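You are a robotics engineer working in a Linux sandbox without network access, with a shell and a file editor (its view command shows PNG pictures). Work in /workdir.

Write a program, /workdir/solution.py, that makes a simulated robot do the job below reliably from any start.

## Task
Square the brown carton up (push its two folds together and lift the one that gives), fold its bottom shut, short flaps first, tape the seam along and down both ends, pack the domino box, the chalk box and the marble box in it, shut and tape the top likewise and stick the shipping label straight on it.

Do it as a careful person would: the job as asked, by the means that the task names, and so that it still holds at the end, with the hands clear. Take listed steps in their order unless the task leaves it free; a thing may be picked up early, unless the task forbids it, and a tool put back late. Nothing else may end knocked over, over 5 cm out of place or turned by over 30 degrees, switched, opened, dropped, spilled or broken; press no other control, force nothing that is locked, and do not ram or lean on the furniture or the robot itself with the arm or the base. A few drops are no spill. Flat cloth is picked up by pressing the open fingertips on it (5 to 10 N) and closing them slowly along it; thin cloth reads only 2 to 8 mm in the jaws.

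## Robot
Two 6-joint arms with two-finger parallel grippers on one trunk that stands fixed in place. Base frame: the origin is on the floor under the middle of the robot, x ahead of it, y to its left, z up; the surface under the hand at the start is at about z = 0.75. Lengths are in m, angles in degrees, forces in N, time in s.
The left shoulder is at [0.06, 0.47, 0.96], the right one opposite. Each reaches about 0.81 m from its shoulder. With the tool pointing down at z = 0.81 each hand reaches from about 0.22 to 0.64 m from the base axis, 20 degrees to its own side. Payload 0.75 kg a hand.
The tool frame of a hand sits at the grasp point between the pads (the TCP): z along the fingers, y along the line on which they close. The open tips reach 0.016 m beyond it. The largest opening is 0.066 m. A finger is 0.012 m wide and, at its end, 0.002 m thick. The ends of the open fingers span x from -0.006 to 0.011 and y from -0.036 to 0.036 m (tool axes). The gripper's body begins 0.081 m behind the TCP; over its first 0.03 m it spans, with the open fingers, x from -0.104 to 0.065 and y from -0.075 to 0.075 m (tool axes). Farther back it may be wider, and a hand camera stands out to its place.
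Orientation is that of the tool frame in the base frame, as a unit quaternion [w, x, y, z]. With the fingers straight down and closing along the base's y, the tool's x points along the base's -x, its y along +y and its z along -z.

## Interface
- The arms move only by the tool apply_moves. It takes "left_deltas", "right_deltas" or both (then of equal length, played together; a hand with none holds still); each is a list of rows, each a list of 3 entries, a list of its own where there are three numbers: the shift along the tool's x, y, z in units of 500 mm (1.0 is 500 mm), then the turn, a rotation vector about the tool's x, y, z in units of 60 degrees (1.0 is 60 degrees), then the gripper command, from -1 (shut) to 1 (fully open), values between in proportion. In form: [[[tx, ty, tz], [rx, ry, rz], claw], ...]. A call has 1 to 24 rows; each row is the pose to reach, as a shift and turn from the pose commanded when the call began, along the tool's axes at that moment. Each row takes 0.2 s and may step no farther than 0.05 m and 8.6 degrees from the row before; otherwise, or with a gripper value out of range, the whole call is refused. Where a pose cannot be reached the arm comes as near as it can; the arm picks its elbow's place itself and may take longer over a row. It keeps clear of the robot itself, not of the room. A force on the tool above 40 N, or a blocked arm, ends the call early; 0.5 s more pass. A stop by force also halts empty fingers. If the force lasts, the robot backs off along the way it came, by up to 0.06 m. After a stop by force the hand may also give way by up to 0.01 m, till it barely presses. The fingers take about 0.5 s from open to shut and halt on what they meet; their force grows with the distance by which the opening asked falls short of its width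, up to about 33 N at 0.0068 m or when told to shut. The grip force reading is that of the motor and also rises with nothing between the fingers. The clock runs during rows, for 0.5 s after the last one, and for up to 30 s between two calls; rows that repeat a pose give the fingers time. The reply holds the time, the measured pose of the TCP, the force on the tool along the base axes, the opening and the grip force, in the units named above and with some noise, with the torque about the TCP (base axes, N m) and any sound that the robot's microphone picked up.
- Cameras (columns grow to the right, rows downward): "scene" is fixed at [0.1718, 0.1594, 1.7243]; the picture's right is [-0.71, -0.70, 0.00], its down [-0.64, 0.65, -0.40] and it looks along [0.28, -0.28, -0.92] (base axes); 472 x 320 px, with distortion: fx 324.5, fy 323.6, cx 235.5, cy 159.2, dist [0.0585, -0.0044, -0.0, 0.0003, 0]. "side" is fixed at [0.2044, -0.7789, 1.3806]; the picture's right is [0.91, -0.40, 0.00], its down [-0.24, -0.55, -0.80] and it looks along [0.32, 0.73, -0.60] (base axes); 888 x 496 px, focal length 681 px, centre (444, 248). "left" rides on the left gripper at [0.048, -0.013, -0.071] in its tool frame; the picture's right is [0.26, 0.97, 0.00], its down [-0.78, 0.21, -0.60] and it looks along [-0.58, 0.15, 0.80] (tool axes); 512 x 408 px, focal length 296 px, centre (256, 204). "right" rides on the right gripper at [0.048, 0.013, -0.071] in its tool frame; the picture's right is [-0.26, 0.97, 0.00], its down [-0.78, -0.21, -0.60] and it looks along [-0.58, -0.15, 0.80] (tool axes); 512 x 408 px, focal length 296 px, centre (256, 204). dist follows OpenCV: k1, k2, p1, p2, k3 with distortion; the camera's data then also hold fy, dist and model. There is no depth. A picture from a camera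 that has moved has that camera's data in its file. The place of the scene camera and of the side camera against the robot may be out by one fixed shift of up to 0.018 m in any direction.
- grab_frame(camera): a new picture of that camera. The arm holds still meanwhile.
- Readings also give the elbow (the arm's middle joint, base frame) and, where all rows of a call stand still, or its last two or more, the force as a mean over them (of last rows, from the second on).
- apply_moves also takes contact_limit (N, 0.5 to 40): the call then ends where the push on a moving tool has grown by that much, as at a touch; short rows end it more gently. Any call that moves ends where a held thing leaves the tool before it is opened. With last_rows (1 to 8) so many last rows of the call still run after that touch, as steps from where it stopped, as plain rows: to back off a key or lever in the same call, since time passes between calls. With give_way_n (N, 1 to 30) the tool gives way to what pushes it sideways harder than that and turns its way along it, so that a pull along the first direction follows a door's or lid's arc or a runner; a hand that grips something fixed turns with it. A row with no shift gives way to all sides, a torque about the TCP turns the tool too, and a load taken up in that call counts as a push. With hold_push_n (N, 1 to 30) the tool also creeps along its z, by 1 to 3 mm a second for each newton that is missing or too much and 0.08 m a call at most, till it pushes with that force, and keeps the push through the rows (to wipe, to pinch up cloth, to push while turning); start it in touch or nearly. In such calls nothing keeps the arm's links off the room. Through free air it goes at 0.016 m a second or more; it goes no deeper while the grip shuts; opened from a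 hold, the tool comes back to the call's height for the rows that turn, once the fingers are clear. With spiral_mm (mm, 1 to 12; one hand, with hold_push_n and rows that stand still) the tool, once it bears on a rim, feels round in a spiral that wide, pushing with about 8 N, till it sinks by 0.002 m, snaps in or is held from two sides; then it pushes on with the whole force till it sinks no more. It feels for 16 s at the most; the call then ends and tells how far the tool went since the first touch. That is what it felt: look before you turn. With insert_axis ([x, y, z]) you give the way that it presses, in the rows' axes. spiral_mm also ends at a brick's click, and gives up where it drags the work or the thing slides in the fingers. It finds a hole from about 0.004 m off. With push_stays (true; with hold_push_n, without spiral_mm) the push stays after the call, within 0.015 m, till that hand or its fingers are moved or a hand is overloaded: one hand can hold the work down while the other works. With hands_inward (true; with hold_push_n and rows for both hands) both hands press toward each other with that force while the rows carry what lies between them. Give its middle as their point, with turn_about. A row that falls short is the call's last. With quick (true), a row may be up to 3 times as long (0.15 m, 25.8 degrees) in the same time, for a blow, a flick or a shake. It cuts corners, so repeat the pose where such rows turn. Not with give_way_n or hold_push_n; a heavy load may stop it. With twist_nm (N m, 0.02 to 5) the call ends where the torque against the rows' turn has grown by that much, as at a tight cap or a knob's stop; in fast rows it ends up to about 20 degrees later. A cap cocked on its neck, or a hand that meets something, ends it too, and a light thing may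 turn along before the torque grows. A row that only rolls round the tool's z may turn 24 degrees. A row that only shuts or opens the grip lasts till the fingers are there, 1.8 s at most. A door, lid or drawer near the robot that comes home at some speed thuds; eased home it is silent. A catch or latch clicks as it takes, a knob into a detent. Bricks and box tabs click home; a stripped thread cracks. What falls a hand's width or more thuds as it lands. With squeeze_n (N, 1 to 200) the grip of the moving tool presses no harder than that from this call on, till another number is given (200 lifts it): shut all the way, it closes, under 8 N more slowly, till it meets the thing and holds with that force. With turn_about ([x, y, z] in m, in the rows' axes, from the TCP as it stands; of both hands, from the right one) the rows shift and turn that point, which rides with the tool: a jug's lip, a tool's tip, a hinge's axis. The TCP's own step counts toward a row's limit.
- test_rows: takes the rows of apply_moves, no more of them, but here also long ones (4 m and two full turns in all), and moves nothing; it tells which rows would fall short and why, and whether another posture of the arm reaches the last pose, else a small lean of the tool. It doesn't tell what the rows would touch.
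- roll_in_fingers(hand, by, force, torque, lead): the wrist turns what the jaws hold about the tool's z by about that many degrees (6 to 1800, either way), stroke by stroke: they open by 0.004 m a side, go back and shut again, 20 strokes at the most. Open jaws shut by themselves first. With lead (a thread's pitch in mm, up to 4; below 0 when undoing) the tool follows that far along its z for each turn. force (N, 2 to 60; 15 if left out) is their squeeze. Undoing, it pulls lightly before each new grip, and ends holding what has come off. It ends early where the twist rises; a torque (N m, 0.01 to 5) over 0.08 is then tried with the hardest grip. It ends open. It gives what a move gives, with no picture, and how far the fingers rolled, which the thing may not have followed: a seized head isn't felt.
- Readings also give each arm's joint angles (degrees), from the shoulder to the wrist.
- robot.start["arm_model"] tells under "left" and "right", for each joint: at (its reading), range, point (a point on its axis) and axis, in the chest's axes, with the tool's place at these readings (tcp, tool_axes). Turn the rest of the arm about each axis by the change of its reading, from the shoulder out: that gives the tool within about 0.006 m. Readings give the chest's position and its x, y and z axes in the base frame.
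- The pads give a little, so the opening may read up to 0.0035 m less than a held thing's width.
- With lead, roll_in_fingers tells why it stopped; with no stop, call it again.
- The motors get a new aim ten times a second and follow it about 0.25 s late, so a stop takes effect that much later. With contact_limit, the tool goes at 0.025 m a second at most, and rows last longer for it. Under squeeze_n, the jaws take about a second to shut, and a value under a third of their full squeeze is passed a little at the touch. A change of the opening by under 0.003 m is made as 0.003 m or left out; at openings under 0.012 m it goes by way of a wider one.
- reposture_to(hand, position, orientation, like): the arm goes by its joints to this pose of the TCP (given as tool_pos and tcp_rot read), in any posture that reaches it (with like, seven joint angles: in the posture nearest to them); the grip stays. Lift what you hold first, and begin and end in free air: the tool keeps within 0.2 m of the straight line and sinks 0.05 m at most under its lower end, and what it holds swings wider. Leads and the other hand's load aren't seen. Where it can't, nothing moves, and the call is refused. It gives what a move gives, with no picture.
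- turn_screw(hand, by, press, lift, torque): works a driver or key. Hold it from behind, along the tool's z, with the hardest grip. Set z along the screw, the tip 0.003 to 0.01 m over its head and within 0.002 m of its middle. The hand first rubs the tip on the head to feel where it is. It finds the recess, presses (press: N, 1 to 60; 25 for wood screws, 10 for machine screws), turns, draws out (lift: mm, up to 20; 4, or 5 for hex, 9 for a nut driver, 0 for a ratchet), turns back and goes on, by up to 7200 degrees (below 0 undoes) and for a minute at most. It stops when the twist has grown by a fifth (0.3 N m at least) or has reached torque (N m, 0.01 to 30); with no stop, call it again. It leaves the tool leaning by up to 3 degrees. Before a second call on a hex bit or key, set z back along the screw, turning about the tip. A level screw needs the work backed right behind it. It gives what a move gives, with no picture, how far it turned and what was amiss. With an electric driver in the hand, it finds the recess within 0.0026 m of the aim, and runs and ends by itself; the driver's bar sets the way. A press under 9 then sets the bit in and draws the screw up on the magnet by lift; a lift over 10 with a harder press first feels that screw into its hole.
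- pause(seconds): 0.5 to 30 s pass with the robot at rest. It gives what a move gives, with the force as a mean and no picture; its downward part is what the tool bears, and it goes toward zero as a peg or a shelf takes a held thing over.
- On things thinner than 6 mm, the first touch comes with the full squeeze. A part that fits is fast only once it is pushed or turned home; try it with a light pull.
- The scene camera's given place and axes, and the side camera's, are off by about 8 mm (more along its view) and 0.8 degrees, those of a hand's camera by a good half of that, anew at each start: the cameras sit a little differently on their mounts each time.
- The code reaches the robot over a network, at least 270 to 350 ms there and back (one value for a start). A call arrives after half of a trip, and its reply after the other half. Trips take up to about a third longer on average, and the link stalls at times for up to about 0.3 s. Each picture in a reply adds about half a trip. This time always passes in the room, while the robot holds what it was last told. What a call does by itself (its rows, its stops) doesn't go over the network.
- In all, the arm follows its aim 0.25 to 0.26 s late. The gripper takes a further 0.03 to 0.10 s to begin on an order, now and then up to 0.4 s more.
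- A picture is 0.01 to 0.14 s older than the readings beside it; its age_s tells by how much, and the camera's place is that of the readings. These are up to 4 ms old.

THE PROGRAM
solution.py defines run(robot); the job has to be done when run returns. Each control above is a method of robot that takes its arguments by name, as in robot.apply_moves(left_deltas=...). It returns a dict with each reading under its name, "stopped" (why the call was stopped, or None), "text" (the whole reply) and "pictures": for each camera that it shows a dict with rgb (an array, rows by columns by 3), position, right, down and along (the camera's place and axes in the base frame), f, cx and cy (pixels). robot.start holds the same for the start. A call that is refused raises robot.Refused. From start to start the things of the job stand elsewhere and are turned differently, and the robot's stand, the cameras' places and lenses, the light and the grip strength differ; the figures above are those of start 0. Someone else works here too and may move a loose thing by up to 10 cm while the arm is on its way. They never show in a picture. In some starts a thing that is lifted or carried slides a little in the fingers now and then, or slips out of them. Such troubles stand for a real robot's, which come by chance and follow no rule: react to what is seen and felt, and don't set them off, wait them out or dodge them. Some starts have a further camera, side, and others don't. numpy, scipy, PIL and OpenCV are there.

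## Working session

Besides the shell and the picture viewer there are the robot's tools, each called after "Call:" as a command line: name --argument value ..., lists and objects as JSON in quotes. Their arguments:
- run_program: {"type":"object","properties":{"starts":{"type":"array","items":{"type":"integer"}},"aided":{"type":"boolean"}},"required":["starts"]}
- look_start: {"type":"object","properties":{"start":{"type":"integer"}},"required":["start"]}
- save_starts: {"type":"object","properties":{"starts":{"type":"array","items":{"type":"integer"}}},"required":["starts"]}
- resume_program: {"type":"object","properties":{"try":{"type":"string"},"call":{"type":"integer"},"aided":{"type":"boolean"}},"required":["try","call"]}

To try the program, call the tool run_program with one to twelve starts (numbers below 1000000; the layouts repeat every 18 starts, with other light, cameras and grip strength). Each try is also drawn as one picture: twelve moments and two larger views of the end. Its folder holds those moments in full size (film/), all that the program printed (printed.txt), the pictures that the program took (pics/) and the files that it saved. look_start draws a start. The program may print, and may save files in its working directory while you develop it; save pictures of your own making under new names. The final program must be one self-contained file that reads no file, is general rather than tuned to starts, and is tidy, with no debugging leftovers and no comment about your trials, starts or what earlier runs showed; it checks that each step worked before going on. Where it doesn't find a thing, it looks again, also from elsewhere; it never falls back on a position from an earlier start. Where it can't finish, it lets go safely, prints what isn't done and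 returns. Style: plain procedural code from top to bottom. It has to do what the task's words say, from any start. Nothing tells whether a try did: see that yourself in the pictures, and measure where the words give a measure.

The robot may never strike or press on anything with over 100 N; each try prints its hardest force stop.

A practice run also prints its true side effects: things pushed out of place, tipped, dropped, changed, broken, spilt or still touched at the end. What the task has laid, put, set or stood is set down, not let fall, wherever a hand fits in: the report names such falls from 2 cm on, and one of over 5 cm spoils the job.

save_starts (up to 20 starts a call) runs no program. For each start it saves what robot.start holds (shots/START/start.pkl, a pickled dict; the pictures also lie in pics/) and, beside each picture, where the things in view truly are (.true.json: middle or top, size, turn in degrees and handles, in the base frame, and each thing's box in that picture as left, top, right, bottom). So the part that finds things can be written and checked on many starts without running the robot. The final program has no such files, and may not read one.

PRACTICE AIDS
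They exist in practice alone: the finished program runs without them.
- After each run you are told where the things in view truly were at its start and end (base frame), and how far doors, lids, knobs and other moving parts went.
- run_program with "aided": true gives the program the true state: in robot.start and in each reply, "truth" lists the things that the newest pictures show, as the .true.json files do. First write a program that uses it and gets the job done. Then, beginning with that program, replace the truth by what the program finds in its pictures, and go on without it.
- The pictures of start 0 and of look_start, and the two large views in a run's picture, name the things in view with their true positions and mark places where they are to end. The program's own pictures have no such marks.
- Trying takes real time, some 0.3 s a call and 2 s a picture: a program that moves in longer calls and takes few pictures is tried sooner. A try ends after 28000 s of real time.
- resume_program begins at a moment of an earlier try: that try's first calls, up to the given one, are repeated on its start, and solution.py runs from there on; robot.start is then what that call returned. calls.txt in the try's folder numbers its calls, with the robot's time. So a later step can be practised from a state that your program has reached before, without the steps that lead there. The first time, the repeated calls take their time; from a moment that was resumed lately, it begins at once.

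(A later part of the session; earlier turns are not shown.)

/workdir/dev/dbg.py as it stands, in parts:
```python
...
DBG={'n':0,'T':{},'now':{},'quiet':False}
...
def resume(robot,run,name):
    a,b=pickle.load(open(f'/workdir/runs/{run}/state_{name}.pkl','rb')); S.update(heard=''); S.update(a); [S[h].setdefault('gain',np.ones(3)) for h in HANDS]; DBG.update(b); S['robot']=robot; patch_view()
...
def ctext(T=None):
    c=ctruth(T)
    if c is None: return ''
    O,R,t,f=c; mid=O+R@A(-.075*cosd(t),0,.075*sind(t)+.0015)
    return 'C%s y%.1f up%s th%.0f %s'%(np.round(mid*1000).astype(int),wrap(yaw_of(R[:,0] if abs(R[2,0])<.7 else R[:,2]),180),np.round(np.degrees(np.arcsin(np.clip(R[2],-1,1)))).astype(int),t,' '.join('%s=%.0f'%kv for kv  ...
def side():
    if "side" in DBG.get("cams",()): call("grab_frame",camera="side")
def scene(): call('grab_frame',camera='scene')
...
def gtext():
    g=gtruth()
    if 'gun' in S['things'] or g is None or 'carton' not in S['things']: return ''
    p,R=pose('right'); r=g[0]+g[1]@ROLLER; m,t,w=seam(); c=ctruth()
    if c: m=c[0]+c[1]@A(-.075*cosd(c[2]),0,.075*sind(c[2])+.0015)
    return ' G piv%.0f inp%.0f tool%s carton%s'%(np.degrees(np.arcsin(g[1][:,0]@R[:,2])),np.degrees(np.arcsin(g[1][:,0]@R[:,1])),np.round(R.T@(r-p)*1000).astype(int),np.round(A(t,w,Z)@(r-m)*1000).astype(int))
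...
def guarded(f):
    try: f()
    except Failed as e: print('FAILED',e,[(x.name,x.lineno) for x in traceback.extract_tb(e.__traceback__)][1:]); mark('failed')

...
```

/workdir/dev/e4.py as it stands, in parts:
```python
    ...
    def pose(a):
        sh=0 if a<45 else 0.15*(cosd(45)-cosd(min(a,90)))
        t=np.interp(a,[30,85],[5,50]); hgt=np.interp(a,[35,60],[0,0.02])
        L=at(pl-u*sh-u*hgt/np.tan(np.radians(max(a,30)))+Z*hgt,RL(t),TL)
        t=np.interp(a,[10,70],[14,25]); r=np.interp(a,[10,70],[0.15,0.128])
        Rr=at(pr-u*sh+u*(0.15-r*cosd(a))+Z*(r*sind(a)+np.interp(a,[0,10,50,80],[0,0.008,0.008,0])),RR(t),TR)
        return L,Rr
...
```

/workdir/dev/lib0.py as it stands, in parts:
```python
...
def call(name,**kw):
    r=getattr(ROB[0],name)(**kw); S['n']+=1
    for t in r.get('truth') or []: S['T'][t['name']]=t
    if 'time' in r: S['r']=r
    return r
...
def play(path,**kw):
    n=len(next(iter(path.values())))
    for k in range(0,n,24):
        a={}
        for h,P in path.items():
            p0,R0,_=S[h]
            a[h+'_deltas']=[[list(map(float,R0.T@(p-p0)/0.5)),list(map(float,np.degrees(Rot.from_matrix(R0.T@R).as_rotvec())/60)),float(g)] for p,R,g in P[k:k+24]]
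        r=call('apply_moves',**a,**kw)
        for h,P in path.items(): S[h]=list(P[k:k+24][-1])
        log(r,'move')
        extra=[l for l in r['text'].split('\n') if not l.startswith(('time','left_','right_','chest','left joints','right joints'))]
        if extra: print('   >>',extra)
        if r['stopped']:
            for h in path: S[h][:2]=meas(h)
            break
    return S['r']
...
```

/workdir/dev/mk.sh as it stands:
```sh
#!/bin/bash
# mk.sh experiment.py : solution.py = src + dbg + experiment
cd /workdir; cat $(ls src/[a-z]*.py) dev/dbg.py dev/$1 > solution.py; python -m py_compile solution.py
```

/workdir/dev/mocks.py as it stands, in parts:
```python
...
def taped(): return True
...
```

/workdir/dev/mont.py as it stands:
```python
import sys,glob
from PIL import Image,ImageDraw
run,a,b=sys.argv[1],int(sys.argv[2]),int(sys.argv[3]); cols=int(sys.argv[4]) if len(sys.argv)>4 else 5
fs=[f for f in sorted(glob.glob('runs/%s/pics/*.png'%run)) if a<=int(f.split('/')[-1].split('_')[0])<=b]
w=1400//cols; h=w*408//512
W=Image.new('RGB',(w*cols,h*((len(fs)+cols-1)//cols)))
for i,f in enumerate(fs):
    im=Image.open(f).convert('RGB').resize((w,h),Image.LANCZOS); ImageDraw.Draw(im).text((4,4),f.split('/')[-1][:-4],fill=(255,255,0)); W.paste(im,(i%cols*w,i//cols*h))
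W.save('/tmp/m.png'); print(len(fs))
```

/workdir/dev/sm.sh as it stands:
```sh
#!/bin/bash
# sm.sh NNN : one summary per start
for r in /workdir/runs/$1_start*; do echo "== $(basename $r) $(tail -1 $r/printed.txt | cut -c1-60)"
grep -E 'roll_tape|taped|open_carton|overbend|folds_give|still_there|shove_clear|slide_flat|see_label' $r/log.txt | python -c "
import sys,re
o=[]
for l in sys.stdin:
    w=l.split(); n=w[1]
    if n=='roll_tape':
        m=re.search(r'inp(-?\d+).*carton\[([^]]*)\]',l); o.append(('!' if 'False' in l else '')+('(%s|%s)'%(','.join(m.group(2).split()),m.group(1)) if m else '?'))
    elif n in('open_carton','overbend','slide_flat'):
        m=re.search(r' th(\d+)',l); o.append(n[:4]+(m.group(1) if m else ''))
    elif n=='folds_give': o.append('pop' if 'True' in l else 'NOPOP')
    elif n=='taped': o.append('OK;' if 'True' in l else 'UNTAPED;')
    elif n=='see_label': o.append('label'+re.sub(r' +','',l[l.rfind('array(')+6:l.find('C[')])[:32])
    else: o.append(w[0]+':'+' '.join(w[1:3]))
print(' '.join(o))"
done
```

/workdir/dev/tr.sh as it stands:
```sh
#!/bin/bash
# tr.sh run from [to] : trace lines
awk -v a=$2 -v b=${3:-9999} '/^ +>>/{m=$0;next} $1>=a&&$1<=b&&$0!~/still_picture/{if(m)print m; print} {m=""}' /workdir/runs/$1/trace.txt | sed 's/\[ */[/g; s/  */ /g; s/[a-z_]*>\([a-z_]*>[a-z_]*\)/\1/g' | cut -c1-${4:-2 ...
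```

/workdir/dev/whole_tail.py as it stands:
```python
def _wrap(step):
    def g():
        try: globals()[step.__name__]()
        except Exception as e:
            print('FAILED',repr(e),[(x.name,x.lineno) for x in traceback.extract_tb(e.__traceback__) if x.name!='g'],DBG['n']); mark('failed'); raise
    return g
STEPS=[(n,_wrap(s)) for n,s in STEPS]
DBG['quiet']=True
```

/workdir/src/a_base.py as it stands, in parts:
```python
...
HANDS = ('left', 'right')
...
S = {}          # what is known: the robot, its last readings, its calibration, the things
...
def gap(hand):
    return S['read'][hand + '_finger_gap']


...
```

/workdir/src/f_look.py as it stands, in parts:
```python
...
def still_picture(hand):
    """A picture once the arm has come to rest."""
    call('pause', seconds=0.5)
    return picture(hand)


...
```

View /tmp/m.png

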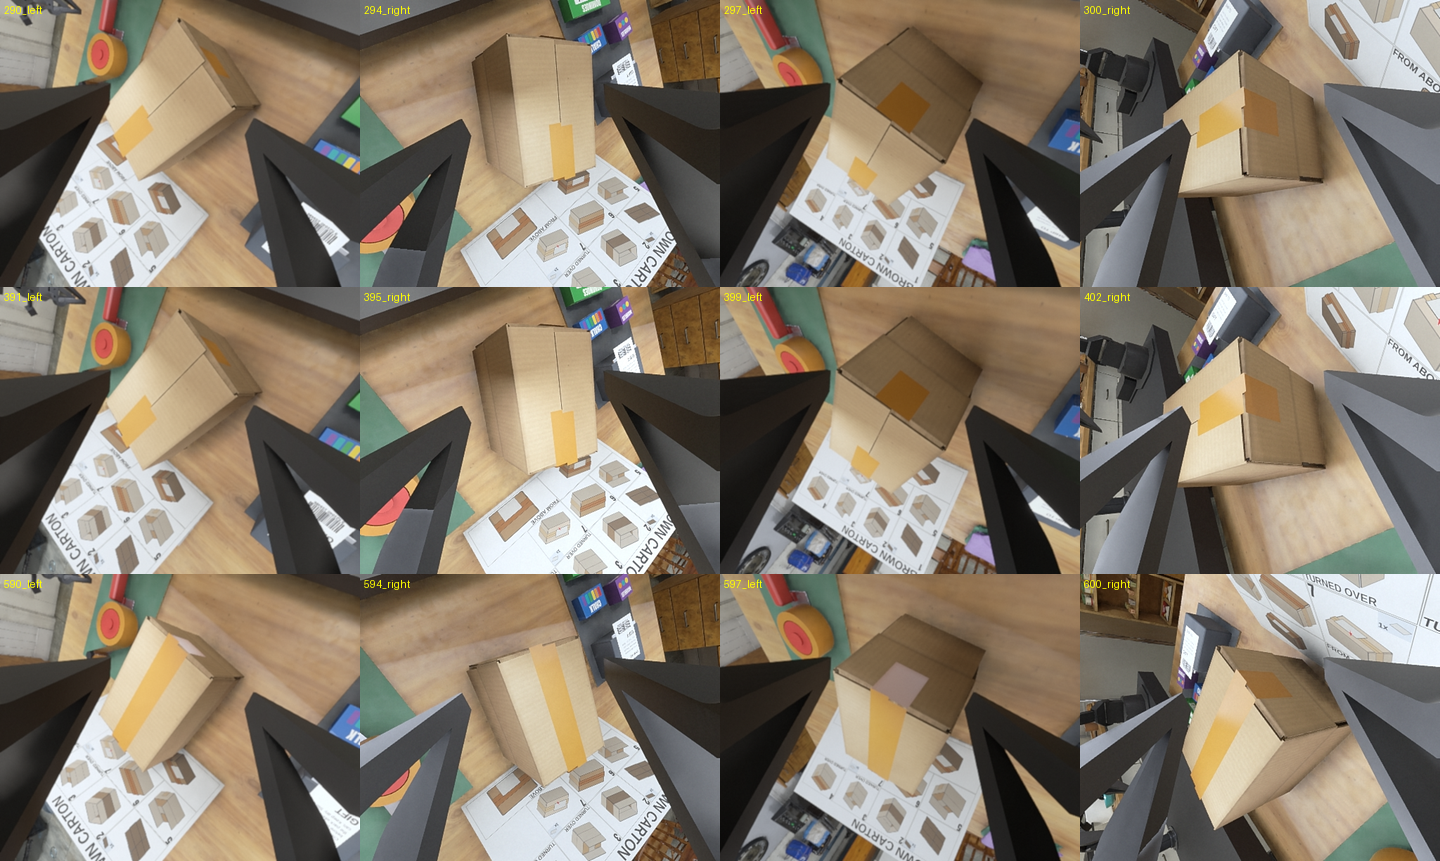

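```bash
cd /workdir
cat dev/full.py dev/whole_tail.py > dev/e56.py; bash dev/mk.sh e56.py; ls runs/120_start130/*.pkl | wc -l
```

```text
105
```

Call:
run_program --starts '[279,318]' --aided true

```text
start 279: the program ran to its end; ended at 1322 s after 600 calls; force stops 0; side effects: none; picture: runs/123_start279/film.png
truly, at the start (base frame, m): brown carton middle [0.416, -0.11, 0.752], turned -106.0 degrees; domino box middle [0.249, 0.155, 0.773], turned -93.0 degrees; brown carton inside top [0.373, -0.097, 0.829], turned -106.0 degrees; chalk box middle [0.339, 0.13, 0.77], turned -86.0 degrees; marble box middle [0.344, 0.24, 0.778], turned -82.0 degrees; shipping label middle [0.464, 0.155, 0.831], turned -90.0 degrees; black packing board middle [0.364, 0.19, 0.753], turned -90.0 degrees; brown carton left bottom flap middle [0.344, -0.053, 0.758], turned to 0.0 degrees (shut 90.0, open 0.0); label feeder middle [0.49, 0.155, 0.793], turned -90.0 degrees; brown carton front bottom flap middle [0.33, -0.086, 0.752], turned to 0.1 degrees (shut 90.0, open 0.0); brown carton left wall middle [0.425, -0.076, 0.759], turned to 2.0 degrees (shut 90.0, open 0.0); brown carton back bottom flap middle [0.29, -0.23, 0.761], turned to 0.0 degrees (shut 90.0, open 0.0); brown carton back wall middle [0.375, -0.254, 0.761], turned to 178.0 degrees (shut 90.0, open 0.0); brown carton left top flap middle [0.507, -0.099, 0.759], turned to 0.0 degrees (shut 90.0, open 0.0); brown carton front top flap middle [0.501, -0.134, 0.752], turned to 0.0 degrees (shut 90.0, open 0.0); brown carton right bottom flap middle [0.284, -0.265, 0.755], turned to 0.0 degrees (shut 90.0, open 0.0)
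truly, at the end (base frame, m): brown carton middle [0.365, -0.224, 0.802], turned 156.0 degrees; domino box middle [0.364, -0.14, 0.774], turned 157.0 degrees; brown carton inside top [0.396, -0.154, 0.758], turned 156.0 degrees; chalk box middle [0.362, -0.139, 0.805], turned -24.0 degrees; marble box middle [0.46, -0.183, 0.78], turned 156.0 degrees; shipping label middle [0.404, -0.124, 0.855], turned -112.0 degrees; brown carton front top flap middle [0.38, -0.189, 0.853], turned to 90.2 degrees (shut 90.0, open 0.0); red tape gun middle [0.367, -0.474, 0.785], turned 9.0 degrees; brown carton right top flap middle [0.326, -0.122, 0.849], turned to 89.9 degrees (shut 90.0, open 0.0); green side board middle [0.364, -0.49, 0.753], turned -90.0 degrees; brown carton left top flap middle [0.46, -0.184, 0.849], turned to 89.9 degrees (shut 90.0, open 0.0); brown carton back top flap middle [0.406, -0.116, 0.853], turned to 90.3 degrees (shut 90.0, open 0.0); black packing board middle [0.364, 0.19, 0.753], turned -90.0 degrees; brown carton front bottom flap middle [0.38, -0.189, 0.752], turned to 90.0 degrees (shut 90.0, open 0.0); brown carton right wall middle [0.291, -0.108, 0.802], turned to 87.4 degrees (shut 90.0, open 0.0); brown carton left wall middle [0.495, -0.198, 0.802], turned to 87.4 degrees (shut 90.0, open 0.0)
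truly, parts that move: brown carton left bottom flap turns from 90 (shut) to 0 (open) degrees: 0 at the start, 0 to 102.6 on the way, 89.7 at the end; brown carton front bottom flap turns from 90 (shut) to 0 (open) degrees: 0.1 at the start, -1.5 to 90.3 on the way, 90 at the end; brown carton left wall turns from 90 (shut) to 0 (open) degrees: 2 at the start, 2 to 135 on the way, 87.4 at the end; brown carton back bottom flap turns from 90 (shut) to 0 (open) degrees: 0 at the start, -1.8 to 90.3 on the way, 90 at the end; brown carton back wall turns from 90 (shut) to 0 (open) degrees: 178 at the start, 45 to 178 on the way, 92.6 at the end; brown carton left top flap turns from 90 (shut) to 0 (open) degrees: 0 at the start, 0 to 104.2 on the way, 89.9 at the end; brown carton front top flap turns from 90 (shut) to 0 (open) degrees: 0 at the start, -63.5 to 90.3 on the way, 90.2 at the end; brown carton right bottom flap turns from 90 (shut) to 0 (open) degrees: 0 at the start, -0.1 to 103.4 on the way, 89.7 at the end
The carton is packed, taped and labelled.

start 318: the program ran to its end; ended at 1342 s after 607 calls; force stops 0; side effects: none; picture: runs/123_start318/film.png
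truly, at the start (base frame, m): brown carton middle [0.424, -0.092, 0.752], turned -88.0 degrees; domino box middle [0.375, 0.133, 0.773], turned -85.0 degrees; brown carton inside top [0.38, -0.094, 0.828], turned -88.0 degrees; chalk box middle [0.468, 0.121, 0.77], turned -78.0 degrees; marble box middle [0.457, 0.231, 0.778], turned -74.0 degrees; shipping label middle [0.588, 0.164, 0.831], turned -82.0 degrees; black packing board middle [0.484, 0.184, 0.753], turned -82.0 degrees; brown carton front bottom flap middle [0.336, -0.095, 0.752], turned to 0.0 degrees (shut 90.0, open 0.0); brown carton left bottom flap middle [0.338, -0.06, 0.758], turned to 0.0 degrees (shut 90.0, open 0.0); brown carton left wall middle [0.423, -0.057, 0.758], turned to 2.0 degrees (shut 90.0, open 0.0); brown carton back bottom flap middle [0.342, -0.245, 0.761], turned to 0.0 degrees (shut 90.0, open 0.0); brown carton back wall middle [0.43, -0.242, 0.761], turned to 178.0 degrees (shut 90.0, open 0.0); brown carton right bottom flap middle [0.347, -0.28, 0.754], turned to -0.0 degrees (shut 90.0, open 0.0); label feeder middle [0.614, 0.167, 0.793], turned -82.0 degrees; brown carton left top flap middle [0.508, -0.053, 0.758], turned to 0.0 degrees (shut 90.0, open 0.0); brown carton right wall middle [0.432, -0.277, 0.754], turned to 2.0 degrees (shut 90.0, open 0.0)
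truly, at the end (base frame, m): brown carton middle [0.419, -0.086, 0.802], turned -22.0 degrees; domino box middle [0.36, -0.143, 0.774], turned -22.0 degrees; brown carton inside top [0.389, -0.157, 0.758], turned -22.0 degrees; chalk box middle [0.359, -0.143, 0.805], turned 158.0 degrees; marble box middle [0.46, -0.188, 0.78], turned -23.0 degrees; shipping label middle [0.397, -0.126, 0.855], turned -111.0 degrees; brown carton back top flap middle [0.373, -0.192, 0.853], turned to 90.3 degrees (shut 90.0, open 0.0); brown carton back wall middle [0.359, -0.227, 0.802], turned to 89.6 degrees (shut 90.0, open 0.0); brown carton left top flap middle [0.321, -0.129, 0.849], turned to 90.0 degrees (shut 90.0, open 0.0); brown carton right top flap middle [0.457, -0.184, 0.849], turned to 90.0 degrees (shut 90.0, open 0.0); brown carton front top flap middle [0.404, -0.121, 0.853], turned to 90.3 degrees (shut 90.0, open 0.0); brown carton back bottom flap middle [0.373, -0.192, 0.752], turned to 90.0 degrees (shut 90.0, open 0.0); brown carton left wall middle [0.285, -0.114, 0.802], turned to 90.4 degrees (shut 90.0, open 0.0); brown carton right wall middle [0.492, -0.199, 0.802], turned to 90.4 degrees (shut 90.0, open 0.0); red tape gun middle [0.476, -0.52, 0.785], turned 12.0 degrees; brown carton left bottom flap middle [0.321, -0.129, 0.755], turned to 89.7 degrees (shut 90.0, open 0.0)
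truly, parts that move: brown carton front bottom flap turns from 90 (shut) to 0 (open) degrees: 0 at the start, 0 to 90.3 on the way, 90 at the end; brown carton left bottom flap turns from 90 (shut) to 0 (open) degrees: 0 at the start, 0 to 104.1 on the way, 89.7 at the end; brown carton left wall turns from 90 (shut) to 0 (open) degrees: 2 at the start, 2 to 135 on the way, 90.4 at the end; brown carton back bottom flap turns from 90 (shut) to 0 (open) degrees: 0 at the start, -1.6 to 90.3 on the way, 90 at the end; brown carton back wall turns from 90 (shut) to 0 (open) degrees: 178 at the start, 45 to 178 on the way, 89.6 at the end; brown carton right bottom flap turns from 90 (shut) to 0 (open) degrees: -0 at the start, -0 to 108.2 on the way, 89.7 at the end; brown carton left top flap turns from 90 (shut) to 0 (open) degrees: 0 at the start, 0 to 103.3 on the way, 90 at the end; brown carton right wall turns from 90 (shut) to 0 (open) degrees: 2 at the start, 2 to 135 on the way, 90.4 at the end
The carton is packed, taped and labelled.
```

```bash
cd /workdir; bash dev/sm.sh 123 | cut -c1-330; grep -E "see_roller|roll_tape" runs/123_start279/log.txt | head -6 | cut -c1-200;  awk '$1>=196 && $1<=250' runs/122_start279/calls.txt | sed 's/ s / /;s/apply_moves/m/;s/grab_frame/G/' | tr '\n' ';'; echo; grep -n "def gtext" -A10 dev/full.py dev/*.py 2>/dev/null | head -12 | cut -c1-260; grep -n "def resume" -A12 dev/dbg.py 2>/dev/null | cut -c1-200; cat dev/mk.sh
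```

```text
== 123_start279 The carton is packed, taped and labelled.
slid2 pop open80 over93 (-127,2,31|-5) (-33,-3,65|-1) (93,0,64|-1) (126,-8,-5|7) OK; 411:still_there marble (-126,4,26|-7) (-33,0,65|-1) (95,1,64|-2) (128,-13,-3|6) OK; label[-7.,29.,128.]),-114.0,28,[0.907 label[2.,31.,53.]),-112.0,0,[0.855,0.
== 123_start318 The carton is packed, taped and labelled.
slid2 pop open77 over92 (-126,7,29|-14) (-37,-3,65|-2) (87,-7,65|-4) (128,-9,-9|16) OK; 479:still_there gun (-127,7,28|-14) (-36,-3,65|-2) (90,-2,65|-5) (126,1,-13|16) OK; label[-8.,31.,132.]),-113.0,28,[0.91, label[4.,31.,53.]),-111.0,0,[0.854,0.
189 see_roller [-0.003 13.619]  G piv-4 inp-1 tool[185  34 -14] carton[-91   3 103]
193 roll_tape [-126.   34.] 5.6 heard: rip  G piv-4 inp-5 tool[188  19 -15] carton[-127    2   31]
201 see_roller [-0.002 18.967]  G piv-3 inp-1 tool[187  34 -11] carton[-99   0  79]
205 roll_tape [-25.  64.] 8.7 heard: rip, rip  G piv-3 inp-1 tool[186  34 -13] carton[-33  -3  65]
213 roll_tape [98. 64.] 8.7 heard: rip, rip, ripheard: rip  G piv-3 inp-1 tool[186  32 -12] carton[93  0 64]
219 roll_tape [126.  -8.] 5.6 heard: rip  G piv-6 inp7 tool[180  59 -22] carton[126  -8  -5]
196 434.8 pause;197 435.1 G;198 438.1 m;199 440.7 m;200 442.1 pause;201 442.4 G;202 443.9 m;203 445.8 m;204 447.1 m;205 451.3 m;206 453.8 m;207 457.6 m;208 458.8 m;209 460.1 m;210 461.6 m;211 462.8 m;212 468.6 m;213 470.9 m;214 476.6 m;215 481.8 m;216 487.5 m;217 489.7 m;218 495.4 m;219 500.8 m;220 506.4 m;221 508.7 m;222 511.5 m;223 513.4 m;224 515.3 m;225 516.9 m;226 519.0 m;227 520.9 m;228 523.4 m;229 526.5 m;230 528.9 m;231 530.8 m;232 532.4 m;233 534.1 m;234 536.9 m;235 538.6 m;236 541.2 m;237 545.1 m;238 550.4 m;239 552.1 reposture_to;240 557.7 m;241 562.6 m;242 564.8 m;243 569.1 m;244 571.8 m;245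 573.2 m;246 576.5 m;247 577.8 pause;248 578.2 G;249 584.2 m;250 585.3 m;
dev/dbg.py:57:def gtext():
dev/dbg.py-58-    g=gtruth()
dev/dbg.py-59-    if 'gun' in S['things'] or g is None or 'carton' not in S['things']: return ''
dev/dbg.py-60-    p,R=pose('right'); r=g[0]+g[1]@ROLLER; m,t,w=seam(); c=ctruth()
dev/dbg.py-61-    if c: m=c[0]+c[1]@A(-.075*cosd(c[2]),0,.075*sind(c[2])+.0015)
dev/dbg.py-62-    return ' G piv%.0f inp%.0f tool%s carton%s'%(np.degrees(np.arcsin(g[1][:,0]@R[:,2])),np.degrees(np.arcsin(g[1][:,0]@R[:,1])),np.round(R.T@(r-p)*1000).astype(int),np.round(A(t,w,Z)@(r-m)*1000).astype(int))
dev/dbg.py-63-def rep(tag):
dev/dbg.py-64-    print(tag,DBG['n'],np.round(S['things']['carton'][:3]*1000),np.round(S['things']['carton'][3:11]),ctext()); mark(tag)
dev/dbg.py-65-def rep(tag):
dev/dbg.py-66-    print(tag,DBG['n'],np.round(S['things']['carton'][:3]*1000),np.round(S['things']['carton'][3:11]),ctext()); mark(tag)
dev/dbg.py-67-def guarded(f):
26:def resume(robot,run,name):
27-    a,b=pickle.load(open(f'/workdir/runs/{run}/state_{name}.pkl','rb')); S.update(heard=''); S.update(a); [S[h].setdefault('gain',np.ones(3)) for h in HANDS]; DBG.update(b); S['robot']=robot; patch
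28-def ctruth(T=None):
29-    """front wall centre, axes (u,v,w), theta, flaps from whatever truth parts are listed"""
30-    T=T or DBG['now']; P={n[13:]:t for n,t in T.items() if n.startswith('brown carton ') and 'pivot' in t}
31-    w=[P[n]['now'] for n in('left wall','right wall') if n in P]+[180-P[n]['now'] for n in('back wall',) if n in P]
32-    t=w[0] if w else DBG.get('theta',90); DBG['theta']=t
33-    e=A(-cosd(t),0,sind(t)); n=A(sind(t),0,cosd(t)); a=A(.11,0,.0015); b=A(-.11,0,.0015); U,V=X,Y
34-    M={'left wall':(a+.15*e,-V),'right wall':(b,-V),'back wall':(b+.15*e,-V)}
35-    for end,s in(('bottom',-1),('top',1)):
36-        M[f'front {end} flap']=(s*.0505*V,-s*U); M[f'back {end} flap']=(b+.15*e+A(.11,0,.00175)+s*.0505*V,s*U)
37-        M[f'left {end} flap']=(a+.075*e+n*.00175+s*.047*V,-s*e); M[f'right {end} flap']=(b+.075*e-n*.00175+s*.047*V,s*e)
38-    ks=[k for k in P if k in M]
#!/bin/bash
# mk.sh experiment.py : solution.py = src + dbg + experiment
cd /workdir; cat $(ls src/[a-z]*.py) dev/dbg.py dev/$1 > solution.py; python -m py_compile solution.py
```

```bash
cd /workdir; cat dev/full.py > dev/e84.py; cat >> dev/e84.py <<'E'
def part():
    for h in HANDS: still_picture(h)
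    call('grab_frame',camera='scene')
    print(gtext(),'|',ctext()[:40],'| R',np.round(pose('right')[0],4),'L',np.round(pose('left')[0],4),gap('right'),S['read']['right_wrist_force'],S['read']['left_wrist_force'])
def run(robot):
    resume(robot,'123_start279','take_gun1'); DBG['quiet']=True
    guarded(part)
E
bash dev/mk.sh e84.py; bash dev/tr.sh 123_start279 201 214 190 | cut -d' ' -f1,3- | sed 's/close_bottom[^ ]*lay_tape//' | cut -c1-125
```

```text
202 >g>start_tape R [475 -189 1147] e[-2 -1 5] F[0 0 -2] g21.8 | C[384 -153 876] y-24.2 up[0 -90 0] th88 babo=90 bat=3 fbo=90
 ['heard: rip'] [[72, 37, 68, -32, 39, 46], [16, 4, 112, -67, -56, 45]]
203 >g>start_tape R [476 -190 1131] e[-1 -1 1] F[1 0 8] g21.8 | C[384 -153 876] y-24.2 up[0 -90 0] th88 babo=90 bat=3 fbo=90 
204 >groll_tape>roll_to R [476 -189 1131] e[-1 -1 1] F[-3 -1 6] g21.8 | C[384 -153 876] y-24.2 up[0 -90 0] th88 babo=90 bat=3
 ['heard: rip, rip'] [[72, 37, 68, -32, 39, 46], [29, -7, 126, -56, -47, 28]]
205 >groll_tape>roll_to R [390 -152 1129] e[1 -2 0] F[5 1 6] g21.8 | C[384 -153 876] y-24.2 up[0 -90 0] th88 babo=90 bat=3 fb
206 >lift_off L [328 -59 1001] e[1 0 3] F[2 -9 -1] g59.9 | C[384 -153 876] y-24.2 up[0 -90 0] th88 babo=90 bat=3 fbo=90 lbo=9
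207 >pressapproach>travel L [415 -91 983] e[0 1 -3] F[-6 6 -1] g0.0 | C[384 -153 876] y-24.2 up[0 -90 0] th88 babo=90 bat=3 f
208 >press>set_on L [414 -91 946] e[-1 1 -3] F[2 -1 4] g0.0 | C[384 -153 876] y-24.2 up[0 -90 0] th88 babo=90 bat=3 fbo=90 lb
209 >press>set_on L [415 -93 946] e[0 -1 5] F[0 0 8] g0.0 | C[384 -153 876] y-24.2 up[0 -90 0] th88 babo=90 bat=3 fbo=90 lbo=
210 >press>set_on L [413 -93 945] e[-1 -1 4] F[4 -3 25] g0.0 | C[384 -153 876] y-24.2 up[0 -90 0] th88 babo=90 bat=3 fbo=90 l
211 >groll_tape>roll_to R [390 -152 1129] e[0 -2 0] F[-4 -2 4] g21.8 | C[384 -153 876] y-24.3 up[0 -90 0] th88 babo=90 bat=3 
 ['heard: rip, rip, rip'] [[45, 50, 51, 59, 59, -83], [58, -16, 137, -16, -35, -18]]
212 >groll_tape>roll_to R [263 -92 1116] e[34 -18 4] F[4 5 5] g21.8 | C[385 -152 876] y-24.2 up[0 -90 0] th88 babo=90 bat=4 f
 ['heard: rip'] [[45, 50, 51, 59, 59, -83], [66, -16, 138, -2, -34, -33]]
213 >groll_tape>roll_to R [231 -77 1113] e[1 -3 1] F[2 0 7] g21.8 | C[385 -152 876] y-24.2 up[0 -90 0] th88 babo=90 bat=4 fbo
 ['heard: rip'] [[45, 50, 51, 59, 59, -83], [77, -13, 138, 18, -36, -50]]
214 >cut_tape>roll_to R [192 -57 1092] e[1 0 -13] F[1 -2 -2] g21.8 | C[385 -152 876] y-24.2 up[0 -90 0] th88 babo=90 bat=4 fb
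```

Call:
resume_program --try "122_start279" --call 213 --aided true

```text
start 279: the program ran to its end; ended at 475 s after 5 calls; force stops 0; side effects: parcel back bottom is still touched; parcel gun is still touched; picture: runs/124_start279/film.png
truly, at the start (base frame, m): brown carton middle [0.416, -0.11, 0.752], turned -106.0 degrees; domino box middle [0.249, 0.155, 0.773], turned -93.0 degrees; brown carton inside top [0.373, -0.097, 0.829], turned -106.0 degrees; chalk box middle [0.339, 0.13, 0.77], turned -86.0 degrees; marble box middle [0.344, 0.24, 0.778], turned -82.0 degrees; shipping label middle [0.464, 0.155, 0.831], turned -90.0 degrees; black packing board middle [0.364, 0.19, 0.753], turned -90.0 degrees; brown carton left bottom flap middle [0.344, -0.053, 0.758], turned to 0.0 degrees (shut 90.0, open 0.0); label feeder middle [0.49, 0.155, 0.793], turned -90.0 degrees; brown carton front bottom flap middle [0.33, -0.086, 0.752], turned to 0.1 degrees (shut 90.0, open 0.0); brown carton left wall middle [0.425, -0.076, 0.759], turned to 2.0 degrees (shut 90.0, open 0.0); brown carton back bottom flap middle [0.29, -0.23, 0.761], turned to 0.0 degrees (shut 90.0, open 0.0); brown carton back wall middle [0.375, -0.254, 0.761], turned to 178.0 degrees (shut 90.0, open 0.0); brown carton left top flap middle [0.507, -0.099, 0.759], turned to 0.0 degrees (shut 90.0, open 0.0); brown carton front top flap middle [0.501, -0.134, 0.752], turned to 0.0 degrees (shut 90.0, open 0.0); brown carton right bottom flap middle [0.284, -0.265, 0.755], turned to 0.0 degrees (shut 90.0, open 0.0)
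truly, at the end (base frame, m): domino box middle [0.249, 0.155, 0.773], turned -93.0 degrees; brown carton inside top [0.39, -0.128, 0.919], turned -24.0 degrees; chalk box middle [0.339, 0.13, 0.77], turned -86.0 degrees; marble box middle [0.344, 0.24, 0.778], turned -82.0 degrees; shipping label middle [0.464, 0.155, 0.831], turned -90.0 degrees; brown carton back bottom flap middle [0.412, -0.095, 0.924], turned to 90.3 degrees (shut 90.0, open 0.0); brown carton back wall middle [0.426, -0.061, 0.872], turned to 92.6 degrees (shut 90.0, open 0.0); red tape gun middle [0.266, -0.085, 1.083], turned -27.0 degrees; brown carton right bottom flap middle [0.461, -0.157, 0.921], turned to 90.0 degrees (shut 90.0, open 0.0); brown carton front bottom flap middle [0.375, -0.163, 0.926], turned to 90.3 degrees (shut 90.0, open 0.0); brown carton left bottom flap middle [0.325, -0.101, 0.921], turned to 90.0 degrees (shut 90.0, open 0.0); brown carton right wall middle [0.495, -0.175, 0.874], turned to 87.4 degrees (shut 90.0, open 0.0); brown carton left wall middle [0.29, -0.085, 0.874], turned to 87.4 degrees (shut 90.0, open 0.0); brown carton back top flap middle [0.421, -0.074, 0.786], turned to 18.7 degrees (shut 90.0, open 0.0); brown carton right top flap middle [0.494, -0.177, 0.789], turned to 0.3 degrees (shut 90.0, open 0.0); brown carton left top flap middle [0.29, -0.087, 0.789], turned to 0.0 degrees (shut 90.0, open 0.0)
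truly, parts that move: brown carton left bottom flap turns from 90 (shut) to 0 (open) degrees: 0 at the start, 0 to 102.8 on the way, 90 at the end; brown carton front bottom flap turns from 90 (shut) to 0 (open) degrees: 0.1 at the start, -0.9 to 90.3 on the way, 90.3 at the end; brown carton left wall turns from 90 (shut) to 0 (open) degrees: 2 at the start, 2 to 135 on the way, 87.4 at the end; brown carton back bottom flap turns from 90 (shut) to 0 (open) degrees: 0 at the start, -1.6 to 90.3 on the way, 90.3 at the end; brown carton back wall turns from 90 (shut) to 0 (open) degrees: 178 at the start, 45 to 178 on the way, 92.6 at the end; brown carton left top flap turns from 90 (shut) to 0 (open) degrees: 0 at the start, 0 to 0 on the way, 0 at the end; brown carton front top flap turns from 90 (shut) to 0 (open) degrees: 0 at the start, -0.2 to 2.2 on the way, -0.2 at the end; brown carton right bottom flap turns from 90 (shut) to 0 (open) degrees: 0 at the start, 0 to 105.1 on the way, 90 at the end
 G piv-4 inp-1 tool[187  34 -16] carton[ 95 -15  64] | C[ 393 -130  874] y-23.5 up[  0 -89  -1] | R [ 0.233  -0.0654  1.1121] L [ 0.4159 -0.0805  0.9426] 0.0218 [2.0, 0.4, 5.2] [2.9, -1.8, 23.4]
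```

```bash
cd /workdir
python dev/mont.py 124_start279 240 999 3; ls runs/124_start279/pics | tail -6; sed -n '/^def pressing/,/^def lift_off/p' src/i_fold.py; grep -h "roll_tape" runs/11[3-6]_*/log.txt runs/12[03]_*/log.txt | python -c "
import sys,re,collections
c=collections.Counter((re.search(r'\[ *(-?\d+)',l).group(1),l.count('rip')) for l in sys.stdin); print(sorted(c.items()))"; for r in runs/11[56]_* runs/12[03]_*; do grep -m1 -B1 "cut_tape>roll_to" $r/trace.txt | grep -oE " (bat|ft)=-?[0-9]+" | tr -d '\n'; echo -n '|'; done
```

```text
3
254_left.json
254_left.png
256_right.json
256_right.png
257_scene.json
257_scene.png
def pressing(near, left, R, width=0.0):
    """A hand with these axes that presses on the carton's top at this place from its middle."""
    middle, t, w = seam()
    return (*placed(middle + t * near + w * left + Z * (HIGH + 0.002), R, FLANK), claw(width), -Z * 12)


def from_left(azimuths, leans):
    """Axes of the left hand leaning to the left, and turned by an azimuth toward the carton's near end."""
    _, t, w = seam()
    return [axes_zx(-(w * cosd(a) + t * sind(a)) * sind(lean) - Z * cosd(lean), -Z) for a, lean in product(azimuths, leans)]


def check_bearing(hand):
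    """A hand that presses on the carton sinks far if it has missed it, and stays high if something is in the way."""
    check(abs(pose(hand)[0][2] - aim(hand)[0][2]) < 0.008, f'the {hand} hand does not bear on the carton as it should')


def set_on(hand, target):
    """Lower a hand from above on to what it is to press, and press."""
    move(**{hand: shifted(target, Z * 0.008)}, step=0.02)
    move(**{hand: target[:3]}, step=0.004)
    move(**{hand: target}, hold=2)
    check_bearing(hand)


def press(hand, targets):
    """Bring a hand over the target that suits it best and press there."""
    set_on(hand, approach(hand, targets, lambda target: [shifted(target, Z * 0.045), target]))


def lift_off(hand, by=Z * 0.045):
[(('-126', 1), 51), (('-126', 2), 2), (('-25', 2), 53), (('126', 0), 1), (('126', 1), 29), (('126', 2), 23), (('98', 4), 52), (('98', 5), 1)]
|| ft=3|| bat=2|| bat=3| bat=4|| ft=3| bat=2|||| ft=4|| ft=2||| bat=4| ft=2|
```

View /tmp/m.png

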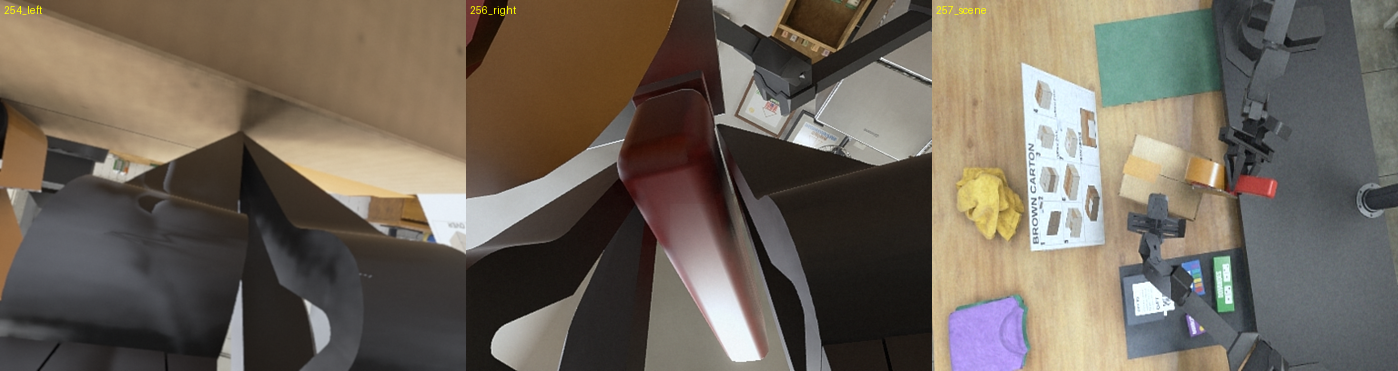

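Call:
resume_program --try "122_start279" --call 207 --aided true

```text
start 279: the program ran to its end; ended at 462 s after 5 calls; force stops 0; side effects: parcel gun is still touched; picture: runs/125_start279/film.png
truly, at the start (base frame, m): brown carton middle [0.416, -0.11, 0.752], turned -106.0 degrees; domino box middle [0.249, 0.155, 0.773], turned -93.0 degrees; brown carton inside top [0.373, -0.097, 0.829], turned -106.0 degrees; chalk box middle [0.339, 0.13, 0.77], turned -86.0 degrees; marble box middle [0.344, 0.24, 0.778], turned -82.0 degrees; shipping label middle [0.464, 0.155, 0.831], turned -90.0 degrees; black packing board middle [0.364, 0.19, 0.753], turned -90.0 degrees; brown carton left bottom flap middle [0.344, -0.053, 0.758], turned to 0.0 degrees (shut 90.0, open 0.0); label feeder middle [0.49, 0.155, 0.793], turned -90.0 degrees; brown carton front bottom flap middle [0.33, -0.086, 0.752], turned to 0.1 degrees (shut 90.0, open 0.0); brown carton left wall middle [0.425, -0.076, 0.759], turned to 2.0 degrees (shut 90.0, open 0.0); brown carton back bottom flap middle [0.29, -0.23, 0.761], turned to 0.0 degrees (shut 90.0, open 0.0); brown carton back wall middle [0.375, -0.254, 0.761], turned to 178.0 degrees (shut 90.0, open 0.0); brown carton left top flap middle [0.507, -0.099, 0.759], turned to 0.0 degrees (shut 90.0, open 0.0); brown carton front top flap middle [0.501, -0.134, 0.752], turned to 0.0 degrees (shut 90.0, open 0.0); brown carton right bottom flap middle [0.284, -0.265, 0.755], turned to 0.0 degrees (shut 90.0, open 0.0)
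truly, at the end (base frame, m): brown carton middle [0.354, -0.21, 0.876], turned -24.0 degrees; domino box middle [0.249, 0.155, 0.773], turned -93.0 degrees; brown carton inside top [0.385, -0.14, 0.921], turned -24.0 degrees; chalk box middle [0.339, 0.13, 0.77], turned -86.0 degrees; marble box middle [0.344, 0.24, 0.778], turned -82.0 degrees; shipping label middle [0.464, 0.155, 0.831], turned -90.0 degrees; brown carton back bottom flap middle [0.406, -0.107, 0.926], turned to 90.3 degrees (shut 90.0, open 0.0); red tape gun middle [0.418, -0.155, 1.09], turned -28.0 degrees; brown carton back wall middle [0.421, -0.072, 0.875], turned to 92.5 degrees (shut 90.0, open 0.0); brown carton right bottom flap middle [0.456, -0.169, 0.923], turned to 90.0 degrees (shut 90.0, open 0.0); brown carton left bottom flap middle [0.32, -0.113, 0.923], turned to 90.0 degrees (shut 90.0, open 0.0); brown carton front bottom flap middle [0.37, -0.175, 0.927], turned to 90.3 degrees (shut 90.0, open 0.0); brown carton right wall middle [0.49, -0.186, 0.876], turned to 87.5 degrees (shut 90.0, open 0.0); brown carton left wall middle [0.285, -0.096, 0.876], turned to 87.5 degrees (shut 90.0, open 0.0); brown carton back top flap middle [0.418, -0.079, 0.787], turned to 10.7 degrees (shut 90.0, open 0.0); brown carton right top flap middle [0.49, -0.187, 0.791], turned to 0.3 degrees (shut 90.0, open 0.0)
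truly, parts that move: brown carton left bottom flap turns from 90 (shut) to 0 (open) degrees: 0 at the start, 0 to 102.8 on the way, 90 at the end; brown carton front bottom flap turns from 90 (shut) to 0 (open) degrees: 0.1 at the start, -0.9 to 90.3 on the way, 90.3 at the end; brown carton left wall turns from 90 (shut) to 0 (open) degrees: 2 at the start, 2 to 135 on the way, 87.5 at the end; brown carton back bottom flap turns from 90 (shut) to 0 (open) degrees: 0 at the start, -1.6 to 90.3 on the way, 90.3 at the end; brown carton back wall turns from 90 (shut) to 0 (open) degrees: 178 at the start, 45 to 178 on the way, 92.5 at the end; brown carton left top flap turns from 90 (shut) to 0 (open) degrees: 0 at the start, 0 to 0 on the way, 0 at the end; brown carton front top flap turns from 90 (shut) to 0 (open) degrees: 0 at the start, -0.2 to 2.2 on the way, -0.2 at the end; brown carton right bottom flap turns from 90 (shut) to 0 (open) degrees: 0 at the start, 0 to 105.1 on the way, 90 at the end
 G piv-3 inp-1 tool[187  35 -13] carton[-31  -2  64] | C[ 388 -142  876] y-23.6 up[  0 -89  -1] | R [ 0.3932 -0.1397  1.1287] L [ 0.4174 -0.0806  0.9843] 0.0218 [3.9, 2.0, 4.0] [2.1, -1.5, 2.1]
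```

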